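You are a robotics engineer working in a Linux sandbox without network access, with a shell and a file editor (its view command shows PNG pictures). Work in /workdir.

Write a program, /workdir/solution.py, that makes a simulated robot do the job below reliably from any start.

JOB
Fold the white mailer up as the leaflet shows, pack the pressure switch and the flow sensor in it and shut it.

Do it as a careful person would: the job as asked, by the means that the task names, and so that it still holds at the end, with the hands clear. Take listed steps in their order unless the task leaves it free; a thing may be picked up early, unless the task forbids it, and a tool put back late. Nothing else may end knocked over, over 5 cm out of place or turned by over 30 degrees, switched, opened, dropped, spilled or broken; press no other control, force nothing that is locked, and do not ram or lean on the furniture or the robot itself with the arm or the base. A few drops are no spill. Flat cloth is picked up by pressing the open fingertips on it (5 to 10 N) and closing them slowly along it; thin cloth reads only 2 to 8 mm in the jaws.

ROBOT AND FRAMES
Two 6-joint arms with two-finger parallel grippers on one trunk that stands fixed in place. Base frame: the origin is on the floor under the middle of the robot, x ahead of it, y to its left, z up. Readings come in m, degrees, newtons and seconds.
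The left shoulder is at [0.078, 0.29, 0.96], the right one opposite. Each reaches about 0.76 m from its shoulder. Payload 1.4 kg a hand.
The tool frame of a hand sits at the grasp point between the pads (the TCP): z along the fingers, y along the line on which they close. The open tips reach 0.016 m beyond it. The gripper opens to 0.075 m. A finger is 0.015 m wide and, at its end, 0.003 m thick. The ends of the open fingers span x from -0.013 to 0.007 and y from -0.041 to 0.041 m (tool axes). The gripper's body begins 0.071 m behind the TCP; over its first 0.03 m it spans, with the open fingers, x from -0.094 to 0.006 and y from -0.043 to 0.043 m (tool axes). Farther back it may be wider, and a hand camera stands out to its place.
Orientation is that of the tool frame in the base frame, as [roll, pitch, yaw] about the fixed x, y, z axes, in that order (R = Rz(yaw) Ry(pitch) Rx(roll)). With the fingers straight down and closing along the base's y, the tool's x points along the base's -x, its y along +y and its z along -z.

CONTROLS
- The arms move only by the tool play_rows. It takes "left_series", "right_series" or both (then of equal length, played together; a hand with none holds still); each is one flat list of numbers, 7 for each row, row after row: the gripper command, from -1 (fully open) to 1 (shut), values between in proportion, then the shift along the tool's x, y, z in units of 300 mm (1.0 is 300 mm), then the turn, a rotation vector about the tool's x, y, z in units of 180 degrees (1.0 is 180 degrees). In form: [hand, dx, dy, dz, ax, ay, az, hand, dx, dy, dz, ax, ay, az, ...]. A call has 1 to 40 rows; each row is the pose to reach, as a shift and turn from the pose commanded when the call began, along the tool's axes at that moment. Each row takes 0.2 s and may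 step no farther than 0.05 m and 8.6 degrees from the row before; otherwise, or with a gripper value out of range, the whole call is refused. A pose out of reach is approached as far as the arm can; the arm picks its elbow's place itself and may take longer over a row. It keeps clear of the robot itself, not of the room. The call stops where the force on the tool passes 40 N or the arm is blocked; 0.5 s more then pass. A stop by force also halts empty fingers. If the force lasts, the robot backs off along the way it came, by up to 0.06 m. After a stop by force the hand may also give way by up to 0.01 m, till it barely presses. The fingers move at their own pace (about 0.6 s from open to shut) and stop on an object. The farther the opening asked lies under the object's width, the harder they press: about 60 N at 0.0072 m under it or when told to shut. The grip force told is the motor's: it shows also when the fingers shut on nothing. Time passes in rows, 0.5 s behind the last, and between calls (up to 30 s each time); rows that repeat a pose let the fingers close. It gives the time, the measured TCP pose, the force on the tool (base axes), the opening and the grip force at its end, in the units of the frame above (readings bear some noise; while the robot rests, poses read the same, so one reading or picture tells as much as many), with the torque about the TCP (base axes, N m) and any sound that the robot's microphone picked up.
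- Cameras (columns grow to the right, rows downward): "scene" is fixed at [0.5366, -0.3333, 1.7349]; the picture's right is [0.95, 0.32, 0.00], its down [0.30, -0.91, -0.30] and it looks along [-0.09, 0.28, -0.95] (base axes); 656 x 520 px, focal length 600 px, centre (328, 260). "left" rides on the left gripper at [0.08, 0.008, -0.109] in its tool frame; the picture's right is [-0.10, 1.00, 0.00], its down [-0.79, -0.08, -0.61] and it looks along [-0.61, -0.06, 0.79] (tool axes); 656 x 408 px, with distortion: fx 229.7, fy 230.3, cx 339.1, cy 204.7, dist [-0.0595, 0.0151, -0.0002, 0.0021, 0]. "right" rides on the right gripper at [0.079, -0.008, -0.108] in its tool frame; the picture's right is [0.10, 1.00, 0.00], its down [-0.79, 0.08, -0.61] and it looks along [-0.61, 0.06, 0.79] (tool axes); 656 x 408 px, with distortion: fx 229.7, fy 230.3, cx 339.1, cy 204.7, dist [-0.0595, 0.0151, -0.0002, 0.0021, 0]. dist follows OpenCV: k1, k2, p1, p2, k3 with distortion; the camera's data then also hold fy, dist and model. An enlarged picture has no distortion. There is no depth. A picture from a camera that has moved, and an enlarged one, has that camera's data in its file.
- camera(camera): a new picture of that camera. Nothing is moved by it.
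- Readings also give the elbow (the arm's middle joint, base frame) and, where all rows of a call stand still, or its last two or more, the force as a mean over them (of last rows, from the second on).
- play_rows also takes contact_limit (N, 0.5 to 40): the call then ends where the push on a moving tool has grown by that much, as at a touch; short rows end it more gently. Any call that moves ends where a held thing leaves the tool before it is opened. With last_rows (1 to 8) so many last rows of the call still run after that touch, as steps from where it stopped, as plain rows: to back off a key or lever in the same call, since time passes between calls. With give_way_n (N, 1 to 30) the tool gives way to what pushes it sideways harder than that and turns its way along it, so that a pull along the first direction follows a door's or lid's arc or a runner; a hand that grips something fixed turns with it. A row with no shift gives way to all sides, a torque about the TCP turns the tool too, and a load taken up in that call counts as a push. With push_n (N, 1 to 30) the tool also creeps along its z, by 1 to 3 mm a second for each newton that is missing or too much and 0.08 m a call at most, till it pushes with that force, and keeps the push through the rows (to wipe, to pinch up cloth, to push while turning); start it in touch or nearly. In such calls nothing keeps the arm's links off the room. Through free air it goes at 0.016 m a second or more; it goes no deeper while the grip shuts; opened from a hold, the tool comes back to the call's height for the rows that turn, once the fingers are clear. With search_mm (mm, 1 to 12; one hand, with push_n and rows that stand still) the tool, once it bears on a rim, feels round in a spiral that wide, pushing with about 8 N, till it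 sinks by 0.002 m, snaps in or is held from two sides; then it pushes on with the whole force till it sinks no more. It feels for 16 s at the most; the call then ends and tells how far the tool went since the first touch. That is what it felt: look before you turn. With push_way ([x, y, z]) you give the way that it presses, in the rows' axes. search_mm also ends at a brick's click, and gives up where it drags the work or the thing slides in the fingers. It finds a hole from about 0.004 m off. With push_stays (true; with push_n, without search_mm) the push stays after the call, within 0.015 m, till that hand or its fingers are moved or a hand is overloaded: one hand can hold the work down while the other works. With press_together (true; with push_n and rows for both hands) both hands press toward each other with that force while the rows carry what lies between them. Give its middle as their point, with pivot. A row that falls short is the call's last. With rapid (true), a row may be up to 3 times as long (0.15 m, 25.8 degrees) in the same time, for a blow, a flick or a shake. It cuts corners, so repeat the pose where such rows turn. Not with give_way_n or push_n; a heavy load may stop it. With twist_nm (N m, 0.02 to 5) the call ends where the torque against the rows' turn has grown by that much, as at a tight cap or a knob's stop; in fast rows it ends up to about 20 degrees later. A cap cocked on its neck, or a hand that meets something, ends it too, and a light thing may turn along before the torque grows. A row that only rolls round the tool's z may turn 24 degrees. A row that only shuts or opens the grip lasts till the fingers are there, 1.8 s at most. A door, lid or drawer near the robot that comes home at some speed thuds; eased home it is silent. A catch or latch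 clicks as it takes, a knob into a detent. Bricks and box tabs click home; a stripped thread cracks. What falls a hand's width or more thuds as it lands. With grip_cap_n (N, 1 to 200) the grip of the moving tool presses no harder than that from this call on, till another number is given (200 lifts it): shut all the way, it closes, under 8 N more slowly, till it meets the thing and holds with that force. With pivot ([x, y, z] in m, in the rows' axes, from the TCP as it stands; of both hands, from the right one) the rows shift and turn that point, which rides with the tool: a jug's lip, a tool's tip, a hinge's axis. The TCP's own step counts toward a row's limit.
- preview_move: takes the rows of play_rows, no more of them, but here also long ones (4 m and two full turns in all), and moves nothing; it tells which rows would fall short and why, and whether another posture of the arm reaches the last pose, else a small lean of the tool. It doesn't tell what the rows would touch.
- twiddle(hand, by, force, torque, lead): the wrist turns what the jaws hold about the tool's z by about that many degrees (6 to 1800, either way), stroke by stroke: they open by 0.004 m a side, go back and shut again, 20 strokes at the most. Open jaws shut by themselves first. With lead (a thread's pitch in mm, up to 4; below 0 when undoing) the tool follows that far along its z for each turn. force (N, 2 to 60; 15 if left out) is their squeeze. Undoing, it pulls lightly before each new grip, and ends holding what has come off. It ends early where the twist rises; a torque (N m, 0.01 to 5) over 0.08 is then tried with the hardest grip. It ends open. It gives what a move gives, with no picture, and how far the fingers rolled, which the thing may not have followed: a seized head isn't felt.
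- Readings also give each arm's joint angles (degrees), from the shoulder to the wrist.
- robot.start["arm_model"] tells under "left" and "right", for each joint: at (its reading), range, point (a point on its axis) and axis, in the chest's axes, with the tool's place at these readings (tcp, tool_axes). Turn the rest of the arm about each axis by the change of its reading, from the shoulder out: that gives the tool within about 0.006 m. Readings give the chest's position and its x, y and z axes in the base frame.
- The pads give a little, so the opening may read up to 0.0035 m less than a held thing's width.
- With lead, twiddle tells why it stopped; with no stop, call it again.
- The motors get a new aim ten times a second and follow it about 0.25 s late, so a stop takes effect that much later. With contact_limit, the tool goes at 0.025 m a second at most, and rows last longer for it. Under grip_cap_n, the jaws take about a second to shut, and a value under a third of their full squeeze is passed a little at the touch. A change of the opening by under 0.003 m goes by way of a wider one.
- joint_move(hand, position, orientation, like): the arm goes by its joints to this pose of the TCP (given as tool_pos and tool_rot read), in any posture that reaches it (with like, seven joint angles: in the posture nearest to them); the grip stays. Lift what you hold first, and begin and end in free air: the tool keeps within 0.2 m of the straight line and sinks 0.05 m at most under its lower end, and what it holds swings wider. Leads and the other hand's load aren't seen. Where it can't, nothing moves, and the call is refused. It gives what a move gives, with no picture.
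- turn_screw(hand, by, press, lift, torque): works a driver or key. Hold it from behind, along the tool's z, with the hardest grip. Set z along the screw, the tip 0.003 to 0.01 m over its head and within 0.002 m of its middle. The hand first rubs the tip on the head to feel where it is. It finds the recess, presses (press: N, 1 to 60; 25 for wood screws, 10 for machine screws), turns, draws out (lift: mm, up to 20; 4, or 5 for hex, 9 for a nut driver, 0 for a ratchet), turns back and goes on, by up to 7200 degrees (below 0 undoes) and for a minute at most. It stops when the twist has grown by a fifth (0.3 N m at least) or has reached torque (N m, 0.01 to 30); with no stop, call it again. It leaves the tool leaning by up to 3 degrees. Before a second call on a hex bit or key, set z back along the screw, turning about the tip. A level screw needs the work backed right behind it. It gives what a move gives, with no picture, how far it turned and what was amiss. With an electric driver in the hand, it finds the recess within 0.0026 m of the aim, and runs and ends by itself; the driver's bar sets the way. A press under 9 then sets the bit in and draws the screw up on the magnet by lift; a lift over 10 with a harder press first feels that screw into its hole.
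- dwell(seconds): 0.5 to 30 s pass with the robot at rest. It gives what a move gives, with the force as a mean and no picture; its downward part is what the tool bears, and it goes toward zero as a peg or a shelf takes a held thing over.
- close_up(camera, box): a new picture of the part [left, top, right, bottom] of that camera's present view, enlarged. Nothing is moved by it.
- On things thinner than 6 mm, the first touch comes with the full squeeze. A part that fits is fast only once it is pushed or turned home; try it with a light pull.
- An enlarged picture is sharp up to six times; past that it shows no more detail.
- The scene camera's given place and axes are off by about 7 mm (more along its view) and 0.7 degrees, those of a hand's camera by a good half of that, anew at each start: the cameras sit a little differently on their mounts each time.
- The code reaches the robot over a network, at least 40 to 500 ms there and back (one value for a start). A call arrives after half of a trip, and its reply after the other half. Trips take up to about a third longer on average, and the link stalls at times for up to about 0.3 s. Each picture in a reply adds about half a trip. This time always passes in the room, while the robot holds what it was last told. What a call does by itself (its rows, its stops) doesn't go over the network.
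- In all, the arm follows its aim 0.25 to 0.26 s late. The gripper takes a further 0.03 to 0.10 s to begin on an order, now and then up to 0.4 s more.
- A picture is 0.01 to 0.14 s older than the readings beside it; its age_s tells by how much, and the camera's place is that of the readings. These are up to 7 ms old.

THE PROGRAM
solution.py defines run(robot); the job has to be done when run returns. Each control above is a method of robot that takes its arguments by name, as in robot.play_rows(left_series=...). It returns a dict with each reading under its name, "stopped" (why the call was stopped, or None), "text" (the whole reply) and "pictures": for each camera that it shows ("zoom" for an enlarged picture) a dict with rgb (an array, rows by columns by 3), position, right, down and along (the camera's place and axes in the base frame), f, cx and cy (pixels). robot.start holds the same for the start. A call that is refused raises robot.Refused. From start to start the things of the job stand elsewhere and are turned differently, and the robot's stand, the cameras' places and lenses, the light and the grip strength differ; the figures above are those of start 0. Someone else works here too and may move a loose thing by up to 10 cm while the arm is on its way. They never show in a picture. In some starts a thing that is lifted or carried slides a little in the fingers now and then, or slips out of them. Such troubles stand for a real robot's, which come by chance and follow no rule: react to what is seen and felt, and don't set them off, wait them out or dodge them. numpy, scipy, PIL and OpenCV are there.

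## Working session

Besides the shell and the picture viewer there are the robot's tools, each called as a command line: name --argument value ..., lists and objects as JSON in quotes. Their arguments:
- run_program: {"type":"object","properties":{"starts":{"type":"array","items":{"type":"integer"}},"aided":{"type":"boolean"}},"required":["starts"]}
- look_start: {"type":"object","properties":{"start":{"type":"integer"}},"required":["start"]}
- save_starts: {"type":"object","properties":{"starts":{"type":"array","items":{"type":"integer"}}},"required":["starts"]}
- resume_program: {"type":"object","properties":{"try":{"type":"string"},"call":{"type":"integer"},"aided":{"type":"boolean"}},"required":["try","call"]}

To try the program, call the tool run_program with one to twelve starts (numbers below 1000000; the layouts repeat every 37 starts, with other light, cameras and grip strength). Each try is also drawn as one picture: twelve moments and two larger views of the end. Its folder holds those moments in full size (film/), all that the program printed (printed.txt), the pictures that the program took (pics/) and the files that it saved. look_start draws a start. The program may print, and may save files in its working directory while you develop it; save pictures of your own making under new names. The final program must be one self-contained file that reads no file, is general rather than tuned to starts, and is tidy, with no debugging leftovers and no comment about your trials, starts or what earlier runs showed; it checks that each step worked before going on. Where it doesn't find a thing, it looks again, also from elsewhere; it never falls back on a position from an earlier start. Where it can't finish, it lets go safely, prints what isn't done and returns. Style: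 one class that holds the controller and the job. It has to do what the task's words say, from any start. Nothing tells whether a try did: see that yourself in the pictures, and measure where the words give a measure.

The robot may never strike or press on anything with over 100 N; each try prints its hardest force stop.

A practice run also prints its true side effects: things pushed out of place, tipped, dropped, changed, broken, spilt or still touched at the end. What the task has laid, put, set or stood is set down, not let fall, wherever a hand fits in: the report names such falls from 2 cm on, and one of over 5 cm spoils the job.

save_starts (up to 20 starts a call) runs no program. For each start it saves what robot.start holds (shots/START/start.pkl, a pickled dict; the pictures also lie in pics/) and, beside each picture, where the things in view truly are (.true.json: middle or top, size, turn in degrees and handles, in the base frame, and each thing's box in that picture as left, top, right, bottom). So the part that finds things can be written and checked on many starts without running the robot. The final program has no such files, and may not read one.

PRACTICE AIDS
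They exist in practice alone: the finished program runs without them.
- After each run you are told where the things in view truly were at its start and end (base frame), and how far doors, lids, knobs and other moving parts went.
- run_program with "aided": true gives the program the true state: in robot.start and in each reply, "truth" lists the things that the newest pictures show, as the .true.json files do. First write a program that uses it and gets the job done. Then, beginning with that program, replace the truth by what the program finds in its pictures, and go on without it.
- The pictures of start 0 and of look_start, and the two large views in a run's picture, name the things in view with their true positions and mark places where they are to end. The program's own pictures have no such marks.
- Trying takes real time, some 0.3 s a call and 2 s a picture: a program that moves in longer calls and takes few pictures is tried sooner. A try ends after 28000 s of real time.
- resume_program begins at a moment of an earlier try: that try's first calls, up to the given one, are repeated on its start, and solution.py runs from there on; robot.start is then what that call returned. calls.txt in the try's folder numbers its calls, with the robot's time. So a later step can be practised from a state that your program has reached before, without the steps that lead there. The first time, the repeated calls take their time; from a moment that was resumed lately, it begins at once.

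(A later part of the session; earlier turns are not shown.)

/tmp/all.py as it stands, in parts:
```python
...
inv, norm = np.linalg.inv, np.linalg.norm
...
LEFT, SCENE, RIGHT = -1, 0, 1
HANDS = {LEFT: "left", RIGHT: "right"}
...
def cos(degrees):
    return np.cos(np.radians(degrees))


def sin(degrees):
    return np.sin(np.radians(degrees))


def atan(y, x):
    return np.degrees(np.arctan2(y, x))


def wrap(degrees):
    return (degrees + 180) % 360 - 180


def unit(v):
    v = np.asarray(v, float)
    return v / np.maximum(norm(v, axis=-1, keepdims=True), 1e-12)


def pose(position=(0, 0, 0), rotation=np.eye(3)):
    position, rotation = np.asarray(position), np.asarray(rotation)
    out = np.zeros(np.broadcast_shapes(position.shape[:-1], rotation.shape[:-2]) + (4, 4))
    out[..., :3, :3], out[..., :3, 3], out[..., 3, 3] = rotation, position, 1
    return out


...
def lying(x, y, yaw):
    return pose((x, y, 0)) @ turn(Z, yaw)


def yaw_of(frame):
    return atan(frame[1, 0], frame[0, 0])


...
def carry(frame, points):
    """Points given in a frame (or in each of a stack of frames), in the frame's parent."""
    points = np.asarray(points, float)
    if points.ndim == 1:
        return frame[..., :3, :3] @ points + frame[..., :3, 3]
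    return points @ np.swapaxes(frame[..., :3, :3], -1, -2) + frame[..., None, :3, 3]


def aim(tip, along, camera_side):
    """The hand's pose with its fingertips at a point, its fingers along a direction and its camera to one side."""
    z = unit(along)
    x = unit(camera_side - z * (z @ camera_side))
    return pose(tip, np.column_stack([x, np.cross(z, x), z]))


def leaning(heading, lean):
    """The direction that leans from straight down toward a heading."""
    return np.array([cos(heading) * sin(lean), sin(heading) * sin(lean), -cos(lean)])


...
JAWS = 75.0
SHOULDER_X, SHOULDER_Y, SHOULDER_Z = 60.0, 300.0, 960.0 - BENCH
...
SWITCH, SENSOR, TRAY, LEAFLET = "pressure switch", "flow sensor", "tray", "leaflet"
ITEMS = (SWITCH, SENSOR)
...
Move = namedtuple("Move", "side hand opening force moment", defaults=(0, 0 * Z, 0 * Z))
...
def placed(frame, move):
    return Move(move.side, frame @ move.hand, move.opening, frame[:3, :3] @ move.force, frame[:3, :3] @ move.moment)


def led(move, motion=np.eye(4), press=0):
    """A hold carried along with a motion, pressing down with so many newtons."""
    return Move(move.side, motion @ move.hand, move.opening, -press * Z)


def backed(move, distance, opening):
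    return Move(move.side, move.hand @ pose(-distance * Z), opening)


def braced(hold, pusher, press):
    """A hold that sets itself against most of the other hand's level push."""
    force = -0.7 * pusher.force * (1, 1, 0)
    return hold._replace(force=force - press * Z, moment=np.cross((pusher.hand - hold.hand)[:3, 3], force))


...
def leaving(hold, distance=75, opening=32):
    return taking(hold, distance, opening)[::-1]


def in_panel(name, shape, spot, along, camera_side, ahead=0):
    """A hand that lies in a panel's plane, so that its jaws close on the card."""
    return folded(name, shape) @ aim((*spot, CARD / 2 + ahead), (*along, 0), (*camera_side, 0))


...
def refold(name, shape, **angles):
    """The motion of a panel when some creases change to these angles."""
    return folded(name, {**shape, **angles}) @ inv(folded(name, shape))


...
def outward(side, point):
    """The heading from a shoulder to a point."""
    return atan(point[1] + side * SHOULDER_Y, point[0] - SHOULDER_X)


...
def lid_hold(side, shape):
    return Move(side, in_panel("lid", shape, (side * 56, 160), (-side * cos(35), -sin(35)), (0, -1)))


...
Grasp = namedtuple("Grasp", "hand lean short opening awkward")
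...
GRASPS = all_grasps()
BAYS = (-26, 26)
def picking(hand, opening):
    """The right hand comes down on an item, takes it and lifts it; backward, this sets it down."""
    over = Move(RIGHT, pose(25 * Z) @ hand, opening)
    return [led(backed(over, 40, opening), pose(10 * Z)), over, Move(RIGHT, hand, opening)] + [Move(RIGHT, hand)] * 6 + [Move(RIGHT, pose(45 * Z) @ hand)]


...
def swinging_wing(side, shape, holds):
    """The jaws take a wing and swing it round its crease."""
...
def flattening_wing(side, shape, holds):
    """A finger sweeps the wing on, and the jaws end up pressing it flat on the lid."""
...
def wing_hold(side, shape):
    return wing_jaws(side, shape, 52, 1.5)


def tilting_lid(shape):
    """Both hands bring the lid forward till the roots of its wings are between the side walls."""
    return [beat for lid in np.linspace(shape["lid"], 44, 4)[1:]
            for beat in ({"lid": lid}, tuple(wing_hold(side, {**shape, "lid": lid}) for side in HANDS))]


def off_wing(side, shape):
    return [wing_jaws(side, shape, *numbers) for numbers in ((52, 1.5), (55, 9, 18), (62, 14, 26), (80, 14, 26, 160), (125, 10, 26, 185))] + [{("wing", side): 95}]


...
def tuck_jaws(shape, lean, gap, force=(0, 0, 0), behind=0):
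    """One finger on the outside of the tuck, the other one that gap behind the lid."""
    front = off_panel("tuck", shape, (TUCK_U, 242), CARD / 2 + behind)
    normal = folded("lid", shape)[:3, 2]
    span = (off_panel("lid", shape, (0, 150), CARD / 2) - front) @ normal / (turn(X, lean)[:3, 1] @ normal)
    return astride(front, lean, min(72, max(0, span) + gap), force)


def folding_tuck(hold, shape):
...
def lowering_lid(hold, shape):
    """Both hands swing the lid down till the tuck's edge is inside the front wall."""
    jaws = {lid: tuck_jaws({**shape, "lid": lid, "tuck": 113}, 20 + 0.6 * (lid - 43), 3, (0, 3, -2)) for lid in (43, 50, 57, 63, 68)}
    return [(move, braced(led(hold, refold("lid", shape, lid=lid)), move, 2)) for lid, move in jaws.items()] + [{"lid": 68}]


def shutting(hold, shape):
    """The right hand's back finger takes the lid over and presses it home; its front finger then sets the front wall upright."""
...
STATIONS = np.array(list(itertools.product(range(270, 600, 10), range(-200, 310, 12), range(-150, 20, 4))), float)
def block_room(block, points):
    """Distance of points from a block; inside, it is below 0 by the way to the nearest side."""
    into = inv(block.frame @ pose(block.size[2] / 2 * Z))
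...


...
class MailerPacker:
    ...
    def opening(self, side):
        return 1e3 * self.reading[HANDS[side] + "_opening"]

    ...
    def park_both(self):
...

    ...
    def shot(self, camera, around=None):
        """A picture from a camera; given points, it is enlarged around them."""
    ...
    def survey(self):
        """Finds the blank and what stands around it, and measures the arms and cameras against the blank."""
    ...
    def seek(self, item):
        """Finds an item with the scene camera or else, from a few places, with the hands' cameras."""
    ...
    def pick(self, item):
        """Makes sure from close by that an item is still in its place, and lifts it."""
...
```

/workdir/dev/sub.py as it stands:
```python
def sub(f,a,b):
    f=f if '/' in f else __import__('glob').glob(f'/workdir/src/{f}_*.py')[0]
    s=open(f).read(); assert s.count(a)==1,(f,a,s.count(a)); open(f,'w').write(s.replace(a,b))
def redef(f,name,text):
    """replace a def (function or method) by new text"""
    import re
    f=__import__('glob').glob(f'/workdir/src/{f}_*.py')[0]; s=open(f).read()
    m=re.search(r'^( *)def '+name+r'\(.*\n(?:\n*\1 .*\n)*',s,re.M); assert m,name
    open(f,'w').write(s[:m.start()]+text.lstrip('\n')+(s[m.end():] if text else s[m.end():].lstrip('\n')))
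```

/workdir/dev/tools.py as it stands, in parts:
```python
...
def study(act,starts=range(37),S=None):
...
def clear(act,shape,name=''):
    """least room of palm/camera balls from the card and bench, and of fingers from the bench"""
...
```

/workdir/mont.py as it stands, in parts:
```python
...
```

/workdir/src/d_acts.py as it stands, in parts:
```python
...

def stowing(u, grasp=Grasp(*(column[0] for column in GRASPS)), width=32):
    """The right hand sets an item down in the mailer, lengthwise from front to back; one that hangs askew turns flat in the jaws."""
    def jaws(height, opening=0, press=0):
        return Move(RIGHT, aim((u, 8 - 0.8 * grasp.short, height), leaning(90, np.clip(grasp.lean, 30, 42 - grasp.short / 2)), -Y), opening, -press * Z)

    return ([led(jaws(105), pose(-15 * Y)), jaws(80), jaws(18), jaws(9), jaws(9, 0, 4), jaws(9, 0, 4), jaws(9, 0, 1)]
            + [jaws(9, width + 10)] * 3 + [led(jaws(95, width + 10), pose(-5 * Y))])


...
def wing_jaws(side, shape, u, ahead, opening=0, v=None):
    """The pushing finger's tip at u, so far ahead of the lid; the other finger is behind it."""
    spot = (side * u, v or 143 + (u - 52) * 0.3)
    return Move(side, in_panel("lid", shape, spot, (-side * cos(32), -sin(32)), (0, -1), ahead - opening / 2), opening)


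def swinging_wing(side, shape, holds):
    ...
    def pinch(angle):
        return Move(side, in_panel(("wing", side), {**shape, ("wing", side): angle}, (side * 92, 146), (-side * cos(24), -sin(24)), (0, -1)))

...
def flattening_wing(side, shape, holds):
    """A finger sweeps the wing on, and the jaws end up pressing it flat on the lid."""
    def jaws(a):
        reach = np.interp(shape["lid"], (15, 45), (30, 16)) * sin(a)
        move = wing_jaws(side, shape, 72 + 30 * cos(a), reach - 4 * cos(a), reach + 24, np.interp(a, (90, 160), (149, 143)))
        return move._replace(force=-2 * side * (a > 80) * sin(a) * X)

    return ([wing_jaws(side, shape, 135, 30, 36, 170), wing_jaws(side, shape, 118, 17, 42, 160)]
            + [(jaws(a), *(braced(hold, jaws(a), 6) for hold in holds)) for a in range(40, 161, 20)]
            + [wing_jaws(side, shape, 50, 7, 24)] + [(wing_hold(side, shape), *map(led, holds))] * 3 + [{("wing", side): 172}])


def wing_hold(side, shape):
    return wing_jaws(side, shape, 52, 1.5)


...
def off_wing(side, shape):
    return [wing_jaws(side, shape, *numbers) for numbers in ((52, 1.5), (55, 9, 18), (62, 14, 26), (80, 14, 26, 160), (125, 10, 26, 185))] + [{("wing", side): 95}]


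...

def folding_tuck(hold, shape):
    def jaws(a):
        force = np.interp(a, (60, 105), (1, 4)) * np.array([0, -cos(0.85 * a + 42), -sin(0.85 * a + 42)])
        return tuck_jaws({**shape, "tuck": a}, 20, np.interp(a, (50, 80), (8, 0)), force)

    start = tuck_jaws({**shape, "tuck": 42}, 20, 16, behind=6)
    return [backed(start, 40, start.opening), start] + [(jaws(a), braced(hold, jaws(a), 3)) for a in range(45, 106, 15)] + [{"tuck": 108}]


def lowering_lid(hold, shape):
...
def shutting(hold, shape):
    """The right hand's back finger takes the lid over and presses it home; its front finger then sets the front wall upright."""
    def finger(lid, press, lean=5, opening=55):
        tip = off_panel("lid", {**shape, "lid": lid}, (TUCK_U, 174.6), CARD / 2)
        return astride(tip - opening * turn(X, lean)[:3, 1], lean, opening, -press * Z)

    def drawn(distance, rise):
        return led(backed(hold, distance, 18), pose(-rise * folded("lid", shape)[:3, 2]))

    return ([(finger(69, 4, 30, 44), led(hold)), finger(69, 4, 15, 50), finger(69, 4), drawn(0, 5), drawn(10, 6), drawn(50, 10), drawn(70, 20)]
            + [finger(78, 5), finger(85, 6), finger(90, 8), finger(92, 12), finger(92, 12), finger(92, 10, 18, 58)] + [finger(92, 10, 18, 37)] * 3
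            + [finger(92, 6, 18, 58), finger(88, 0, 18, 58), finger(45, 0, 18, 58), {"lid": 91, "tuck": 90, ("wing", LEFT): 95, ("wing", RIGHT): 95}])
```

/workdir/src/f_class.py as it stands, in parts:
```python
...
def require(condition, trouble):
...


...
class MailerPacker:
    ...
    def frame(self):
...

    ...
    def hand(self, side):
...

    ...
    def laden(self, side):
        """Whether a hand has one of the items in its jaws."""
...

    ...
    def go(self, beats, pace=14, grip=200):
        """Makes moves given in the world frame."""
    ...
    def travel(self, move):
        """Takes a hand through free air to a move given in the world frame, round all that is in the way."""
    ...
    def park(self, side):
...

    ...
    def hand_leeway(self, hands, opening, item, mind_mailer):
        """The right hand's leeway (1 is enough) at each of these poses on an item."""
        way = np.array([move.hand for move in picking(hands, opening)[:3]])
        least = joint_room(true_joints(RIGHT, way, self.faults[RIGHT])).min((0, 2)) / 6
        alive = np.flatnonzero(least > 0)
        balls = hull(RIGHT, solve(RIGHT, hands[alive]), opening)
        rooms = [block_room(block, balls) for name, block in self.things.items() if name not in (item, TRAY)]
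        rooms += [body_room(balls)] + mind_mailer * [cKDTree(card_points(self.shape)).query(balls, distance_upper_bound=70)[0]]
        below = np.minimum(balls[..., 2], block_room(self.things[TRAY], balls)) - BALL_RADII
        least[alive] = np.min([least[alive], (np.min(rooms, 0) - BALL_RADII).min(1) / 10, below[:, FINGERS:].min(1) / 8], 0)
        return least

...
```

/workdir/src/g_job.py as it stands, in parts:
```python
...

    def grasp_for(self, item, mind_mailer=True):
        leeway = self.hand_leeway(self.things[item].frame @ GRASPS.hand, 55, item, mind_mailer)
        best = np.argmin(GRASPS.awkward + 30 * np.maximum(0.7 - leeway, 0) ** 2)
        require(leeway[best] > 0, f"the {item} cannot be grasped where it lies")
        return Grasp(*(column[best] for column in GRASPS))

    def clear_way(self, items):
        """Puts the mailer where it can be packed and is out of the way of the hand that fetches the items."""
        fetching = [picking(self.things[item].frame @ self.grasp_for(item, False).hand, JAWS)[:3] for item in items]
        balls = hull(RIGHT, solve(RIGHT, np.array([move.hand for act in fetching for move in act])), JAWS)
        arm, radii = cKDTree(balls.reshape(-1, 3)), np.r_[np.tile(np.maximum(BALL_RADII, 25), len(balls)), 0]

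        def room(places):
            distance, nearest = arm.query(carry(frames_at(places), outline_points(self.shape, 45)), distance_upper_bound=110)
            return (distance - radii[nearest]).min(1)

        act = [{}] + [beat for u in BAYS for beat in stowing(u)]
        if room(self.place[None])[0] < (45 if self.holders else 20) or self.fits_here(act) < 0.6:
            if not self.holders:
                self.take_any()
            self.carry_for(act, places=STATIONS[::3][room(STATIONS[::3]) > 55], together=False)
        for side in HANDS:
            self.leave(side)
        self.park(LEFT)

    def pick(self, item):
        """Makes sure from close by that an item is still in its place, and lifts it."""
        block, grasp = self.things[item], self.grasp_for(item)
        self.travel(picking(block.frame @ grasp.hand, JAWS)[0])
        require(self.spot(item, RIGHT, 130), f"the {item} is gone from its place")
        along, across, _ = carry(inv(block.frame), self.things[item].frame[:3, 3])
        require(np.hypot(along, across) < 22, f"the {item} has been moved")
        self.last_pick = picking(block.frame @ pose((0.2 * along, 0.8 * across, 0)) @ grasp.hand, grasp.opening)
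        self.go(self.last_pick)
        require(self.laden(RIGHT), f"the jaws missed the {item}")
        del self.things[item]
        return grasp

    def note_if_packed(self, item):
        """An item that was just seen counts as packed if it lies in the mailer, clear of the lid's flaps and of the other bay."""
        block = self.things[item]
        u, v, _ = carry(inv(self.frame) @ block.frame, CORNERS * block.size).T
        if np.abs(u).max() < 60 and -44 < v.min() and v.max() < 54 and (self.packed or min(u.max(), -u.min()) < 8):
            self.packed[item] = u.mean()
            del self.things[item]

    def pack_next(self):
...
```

View /workdir/v/a.png

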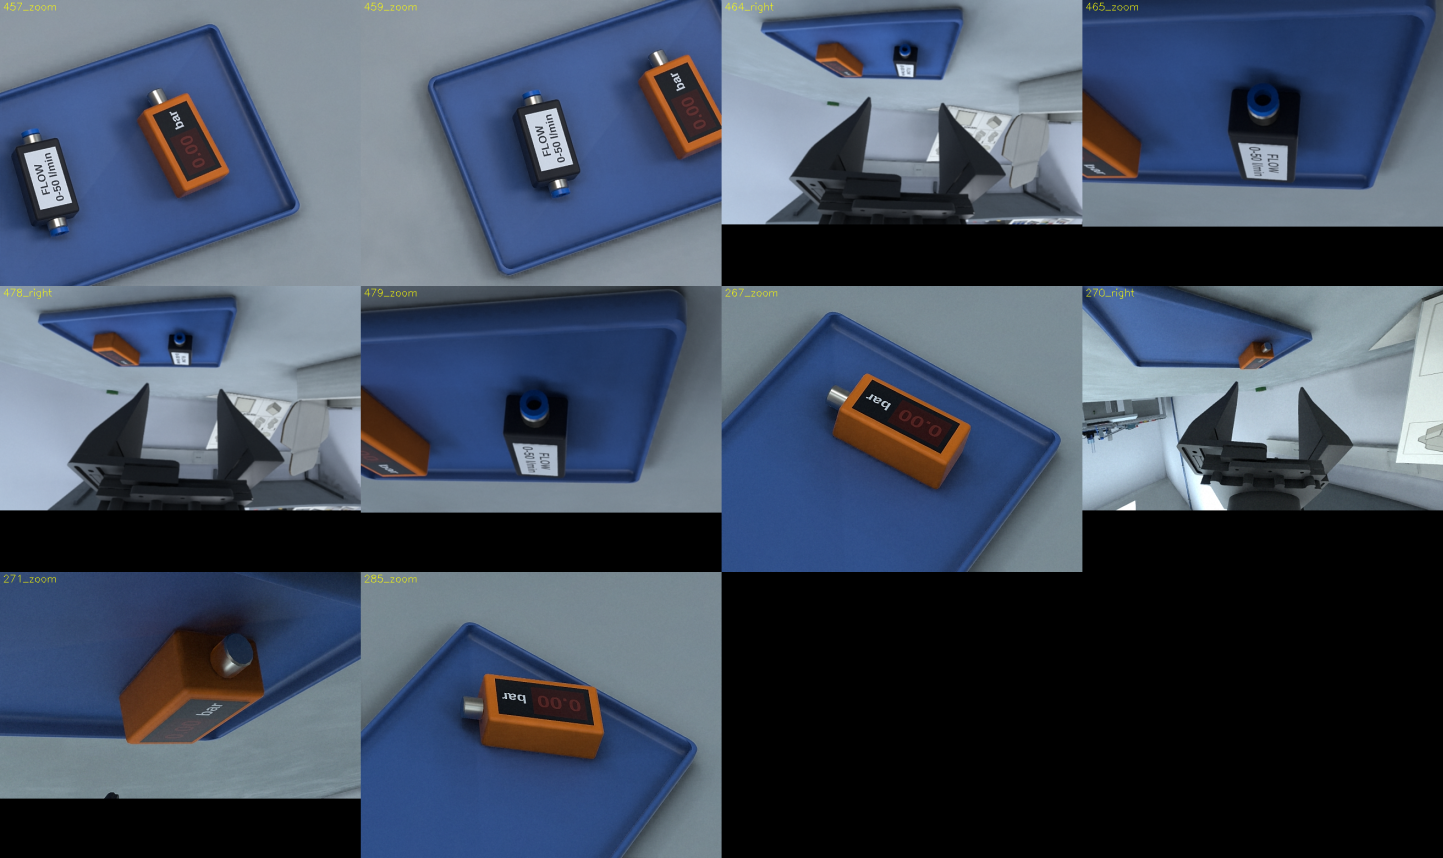

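```bash
cd /workdir && cat > /tmp/t.py <<'E'
exec(open('dev/tools.py').read())
sh={'front':88,'back':86,'lid':-3,'tuck':50}
for s in HANDS: sh.update({('outer',s):90,('top',s):82,('inner',s):98,('front ear',s):89,('back ear',s):89})
for SL in (32,26,21):
    def wing_jaws(side, shape, u, ahead, opening=0, v=None):
        spot = (side * u, v or 143 + (u - 52) * 0.3)
        return Move(side, in_panel("lid", shape, spot, (-side * cos(SL), -sin(SL)), (0, -1), ahead - opening / 2), opening)
    h=lid_hold(LEFT,sh); s2={**sh,('wing',1):172}; s3={**s2,'lid':44,('wing',-1):172,('wing',1):95}; h3=wing_hold(LEFT,s3)
    A=[sh,h]+swinging_wing(RIGHT,sh,[h])+flattening_wing(RIGHT,sh,[h])+leaving(h)
    h2=wing_hold(RIGHT,sh); B=[s2,h2]+swinging_wing(LEFT,sh,[h2])+flattening_wing(LEFT,sh,[h2])+tilting_lid(s2)+off_wing(RIGHT,s3)
    C=[s3,h3]+folding_tuck(h3,s3)+lowering_lid(h3,s3)+shutting(led(h3,refold('lid',s3,lid=68)),{**s3,'lid':68})
    print(SL)
    for a in (A,B,C): study(a,[4,17,25,33,1],STATIONS[::2]); clear(a,sh)
E
time python3 /tmp/t.py
```

```text
32
4:2.2/138@360,124,-86  17:2.3/126@340,124,-86  25:2.3/129@340,124,-86  33:2.3/181@340,124,-86  1:2.3/177@340,124,-86
 card 11@27 bench 53@3 fingers 92@28
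4:2.0/25@400,76,-86  17:1.6/15@410,100,-82  25:1.2/6@360,16,-90  33:2.1/87@430,4,-82  1:2.1/85@430,-8,-78
 card 11@27 bench 53@3 fingers 77@41
4:1.7/16@450,136,-86  17:1.7/16@460,124,-86  25:1.7/22@350,-8,-110  33:1.7/137@470,16,-94  1:1.7/89@420,-20,-102
 card 25@1 bench 51@14 fingers 48@28
26
4:2.3/139@350,136,-86  17:2.3/128@350,100,-90  25:2.3/141@340,124,-86  33:2.3/185@340,124,-86  1:2.3/175@340,124,-86
 card 12@27 bench 53@3 fingers 90@28
4:2.0/29@400,76,-86  17:1.6/18@430,112,-78  25:1.5/12@370,52,-90  33:2.0/84@400,-8,-90  1:2.0/90@410,4,-90
 card 12@27 bench 51@38 fingers 76@41
4:1.5/17@410,76,-90  17:1.8/10@460,112,-82  25:1.4/13@360,4,-102  33:2.3/72@460,16,-90  1:2.5/53@430,-20,-98
 card 30@14 bench 44@14 fingers 48@28
21
4:2.1/141@350,136,-86  17:2.1/135@330,136,-86  25:2.1/123@350,136,-86  33:2.1/186@350,136,-86  1:2.1/174@350,136,-86
 card 14@27 bench 41@28 fingers 89@28
4:1.5/31@400,76,-86  17:1.5/19@400,88,-82  25:1.5/13@370,52,-90  33:1.5/53@390,4,-90  1:1.5/62@390,28,-90
 card 14@27 bench 40@38 fingers 75@41
4:1.0/0@440,124,-78  17:1.4/2@470,112,-78  25:1.0/1@360,-20,-102  33:2.1/24@470,4,-90  1:2.3/28@440,-20,-94
 card 33@14 bench 38@14 fingers 48@28
real	0m42.118s
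user	0m35.192s
sys	0m6.480s
```

```bash
cd /workdir && cat > /tmp/e.py <<'E'
exec(open('dev/sub.py').read())
sub('d','(-side * cos(32), -sin(32))','(-side * cos(24), -sin(24))')
sub('d','spot = (side * u, v or 143 + (u - 52) * 0.3)','spot = (side * u, v or 144 + (u - 53) * 0.3)')
sub('d','72 + 30 * cos(a), reach - 4 * cos(a)','72 + (30 if a < 90 else 26) * cos(a), reach - 4 * cos(a)')
sub('d','wing_jaws(side, shape, 50, 7, 24)','wing_jaws(side, shape, 51, 7, 24)')
sub('d','return wing_jaws(side, shape, 52, 1.5)','return wing_jaws(side, shape, 53, 1.5)')
sub('d','((52, 1.5), (55, 9, 18)','((53, 1.5), (55, 9, 18)')
redef('d','folding_tuck','''def folding_tuck(hold, shape):
    def jaws(a):
        force = np.interp(a, (60, 105), (1, 4)) * np.array([0, -cos(0.85 * a + 42), -sin(0.85 * a + 42)])
        return tuck_jaws({**shape, "tuck": a}, 20, np.interp(a, (50, 80), (8, 0)), force)

    begun = np.clip(shape["tuck"], 0, 45)
    start = tuck_jaws({**shape, "tuck": begun - 3}, 20, 16, behind=6)
    return [backed(start, 40, start.opening), start] + [(jaws(a), braced(hold, jaws(a), 3)) for a in np.linspace(begun, 105, 6)] + [{"tuck": 108}]
''')
sub('d','''finger(88, 0, 18, 58), finger(45, 0, 18, 58), {"lid": 91, "tuck": 90, ("wing", LEFT): 95, ("wing", RIGHT): 95}])''','''finger(88, 0, 18, 58), finger(45, 0, 18, 58), led(finger(45, 0, 18, 58), pose((95, 0, 25)))]
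            + [{"lid": 91, "tuck": 90, ("wing", LEFT): 95, ("wing", RIGHT): 95}])''')
sub('d','def stowing(','''def drawing(start, goal):
    """A fingertip of the right hand, which reaches farther than its jaws can grasp, presses on an item and draws it along."""
    def finger(point, height, press=0, drag=0):
        heading = outward(RIGHT, point)
        return Move(RIGHT, aim(point + height * Z, leaning(heading, 55), leaning(heading + 90, 90)), 0, drag * unit(goal - start) - press * Z)

    return [finger(start, 50), finger(start, 10), finger(start, 3, 4), finger(start, 3, 4, 2), finger(goal, 3, 4, 2), finger(goal, 3, 4),
            finger(goal, 10), finger(goal, 50)]


def stowing(''')
sub('f','for move in picking(hands, opening)[:3]])','for move in picking(hands, opening)[:3] + picking(hands, opening)[-1:]])')
redef('g','grasp_for','''    def best_grasp(self, item, mind_mailer=True):
        """The handiest grasp of an item where it lies, or None."""
        leeway = self.hand_leeway(self.things[item].frame @ GRASPS.hand, 55, item, mind_mailer)
        best = np.argmin(GRASPS.awkward + 30 * np.maximum(0.7 - leeway, 0) ** 2 + 99 * (leeway < 0))
        return Grasp(*(column[best] for column in GRASPS)) if leeway[best] >= 0 else None

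    def grasp_for(self, item):
        grasp = self.best_grasp(item)
        require(grasp, f"the {item} cannot be grasped where it lies")
        return grasp

    def way_nearer(self, item):
        """The moves that draw an item toward the right shoulder, and toward the tray's middle if it lies on the tray."""
        block, tray = self.things[item], self.things[TRAY]
        start = carry(block.frame, block.size[2] * Z)
        inward = leaning(outward(RIGHT, start), -90)
        way = (tray.frame[:3, 3] - start) * (1, 1, 0) + 22 * inward if block_room(tray, start * (1, 1, 0)) < 5 else 45 * inward
        return drawing(start + 5 * inward, start + 5 * inward + way)

    def is_far(self, item):
        """Whether an item is awkward to grasp for lying far off, and has a free way to come nearer."""
        grasp, moves = self.best_grasp(item, False), self.way_nearer(item)
        start, goal = (norm(move.hand[:2, 3] - (SHOULDER_X, -SHOULDER_Y)) for move in (moves[0], moves[-1]))
        free = all(norm(block.frame[:2, 3] - moves[-1].hand[:2, 3]) > 60 for name, block in self.things.items() if name in ITEMS and name != item)
        return start > max(620, goal + 20) and (not grasp or (grasp.awkward > 3.2 and free))
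''')
sub('g','fetching = [picking(self.things[item].frame @ self.grasp_for(item, False).hand, JAWS)[:3] for item in items]','''grasps = {item: self.best_grasp(item, False) for item in items}
        fetching = [picking(self.things[item].frame @ grasp.hand, JAWS)[:3] if grasp else self.way_nearer(item) for item, grasp in grasps.items()]''')
redef('g','pick','''    def pick(self, item):
        """Makes sure from close by that an item is still in its place, and lifts it."""
        if self.is_far(item):
            self.travel(self.way_nearer(item)[0])
            self.go(self.way_nearer(item))
            self.park(RIGHT)
            self.seek(item)
        block = self.things[item]
        self.travel(picking(block.frame @ self.grasp_for(item).hand, JAWS)[0])
        require(self.spot(item, RIGHT, 130), f"the {item} is gone from its place")
        along, across, _ = carry(inv(block.frame), self.things[item].frame[:3, 3])
        require(np.hypot(along, across) < 22, f"the {item} has been moved")
        self.things[item] = block._replace(frame=block.frame @ pose((0.2 * along, 0.8 * across, 0)))
        grasp = self.grasp_for(item)
        self.last_pick = picking(self.things[item].frame @ grasp.hand, grasp.opening)
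        self.travel(self.last_pick[0])
        self.go(self.last_pick)
        require(self.laden(RIGHT), f"the jaws missed the {item}")
        del self.things[item]
        return grasp
''')
E
python3 /tmp/e.py; cat build.py; tail -n 22 dev/wrap.py; sed -n 300,447p src/f_class.py | grep -n "def " 
```

```text
"""build.py final | build.py LAST SNAGS [STEP run...] | build.py snippet.py run:call..."""
import sys,glob,pickle,base64,zlib
src=''.join(open(f).read() for f in sorted(glob.glob('/workdir/src/*.py'))); a=sys.argv[1:]; S=[]; snip=''
def marks(r): return [(d.split('/')[-1],pickle.load(open(d+'/marks.pkl','rb'))) for d in sorted(glob.glob(f'/workdir/runs/{r}' if '_' in r else f'/workdir/runs/{r}_*'))]
if a[0].endswith('.py'):
    snip=open(a[0]).read(); compile(snip,'snip','exec')
    for r,c in (x.split(':') for x in a[1:]): S.append(pickle.loads(marks(r)[0][1]['c'+c]))
    a=[0,0]
if a[0]!='final':
    for r in a[3:]:
        for d,M in marks(r):
            if int(a[2]) in M: S.append(pickle.loads(M[int(a[2])])); print(d,'call',S[-1][2]['n'],end='; ')
    src+=open('/workdir/dev/wrap.py').read()+f"SNIP={snip!r}\nLAST={a[0]}\nSNAGS={a[1]}\nSTATES={base64.b64encode(zlib.compress(pickle.dumps(S)))!r}\n"
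compile(src,'solution.py','exec'); open('/workdir/solution.py','w').write(src)
        st={k:v for k,v in p.__dict__.items() if not callable(v) and k not in('robot','D')}
        st.update(reading={k:v for k,v in p.reading.items() if k not in('pictures','truth')},moves={k:tuple(v) for k,v in p.moves.items()},things={k:tuple(v) for k,v in p.things.items()},last_pick=p.last_pick and [tuple(m) for m in p.last_pick])
        b=pickle.dumps((i or 0,st,D,{k:v for k,v in Spy.start['pictures']['scene'].items() if k!='rgb'}))
        if i is None: marks[f"c{D['n']}"]=b
        else: marks.setdefault(i,b)
    snags=[]
    def wrapped(i,words,step,c):
        def w():
            mark(i); say(f"== {i} {words} t={p.reading['time_s']:.0f} cpu={time.process_time():.0f}")
            try: step()
            except Snag as e:
                say(status(HANDS),'SNAG',str(e)[:70],[f.name for f in traceback.extract_tb(e.__traceback__) if f.name not in('w','require')]); snags.append(e)
                if len(snags)>SNAGS: raise SystemExit
                raise
            mark(i+1)
        return words,w,c
    p.steps=lambda:[wrapped(i,*s) for i,s in enumerate(steps)][first:LAST+1]
    try: exec(SNIP,{**globals(),'p':p,'say':say}) if SNIP else p.do_job()
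    except Snag as e: say(status(HANDS),'SNAG',e)
    except SystemExit: pass
    except Exception: say(traceback.format_exc()[-500:])
    finally: say(f"== end t={p.reading['time_s']:.0f} cpu={time.process_time():.0f}"); pickle.dump(marks,open('marks.pkl','wb')); pickle.dump(looks,open('looks.pkl','wb'))
7:    def shot(self, camera, around=None):
25:    def look(self, *sides, doubt=5, unsure=()):
33:    def make_out(self, views, doubt, unsure):
34:        def spread(shape, doubt):
37:        def gauged(sight):
52:    def vantage(self, side, target):
58:    def view_leeway(self, side, moves):
64:    def calibration_views(self, side):
78:    def calibrate(self, shots):
82:        def unpack(numbers):
85:        def misses(numbers):
97:    def blank_in(self, shot, reach, swing=180):
106:    def survey(self):
130:    def find_surroundings(self):
```

```bash
cd /workdir && cat > /tmp/e.py <<'E'
exec(open('dev/sub.py').read())
sub('g','return drawing(start + 5 * inward, start + 5 * inward + way)','return drawing(start, start + way)')
E
python3 /tmp/e.py; cat > x.py <<'E'
def th():
    return ' '.join('%s(%.0f %.0f %.0f y%.0f t%.0f)'%(t['name'].split()[1][:4],*(np.array(t['centre'])*1e3-(0,0,740)),t['yaw'],t['tilt']) for t in sorted(p.reading.get('truth') or [],key=lambda t:t['name']) if t['name'] in ITEMS or 'tray' in t['name'])
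def desc(g):
    y=g.hand[:3,1]; return 'sk%3.0f ca%3.0f le%3.0f sh%2.0f'%(wrap(2*(atan(y[1],y[0])-90))/2,np.degrees(np.arcsin(y[2])),g.lean,g.short)
for k in range(3):
    try: p.survey(); break
    except Snag as e: say('SNAG',e)
p.park_both()
go=p.go
def go2(beats,**k):
    if len(beats) in(8,10) and not k:
        for a,b in ((0,3),(3,len(beats)-1),(len(beats)-1,99)):
            go(beats[a:b]); p.shot(RIGHT); say('   ',p.D['n'],p.moves[RIGHT].hand[:3,3].round(),(p.hand(RIGHT)-p.moves[RIGHT].hand)[:3,3].round(),'o%.1f'%p.opening(RIGHT),np.round(p.reading['right_ft_force']),th())
    else: go(beats,**k)
p.go=go2
for it in ITEMS: p.seek(it)
say(th())
for it,u in zip(sorted(ITEMS,key=lambda item: norm(p.things[item].frame[:2, 3] - (SHOULDER_X, -SHOULDER_Y))),BAYS):
    for k in range(3):
        try:
            p.park(RIGHT); p.seek(it); say(it,p.things[it].frame[:3,3].round(),round(yaw_of(p.things[it].frame)),'far',p.is_far(it))
            g=p.pick(it); say('  picked',desc(g))
            act=[placed(lying(420,-340,-90),m) for m in stowing(u,g,p.opening(RIGHT))]
            p.travel(act[0]); go(act[:2]); go(act[2:],grip=7); p.shot(RIGHT); say('  set',th())
            break
        except Snag as e: say('SNAG',e)
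E
python3 build.py x.py
```

```text
(no output)
```

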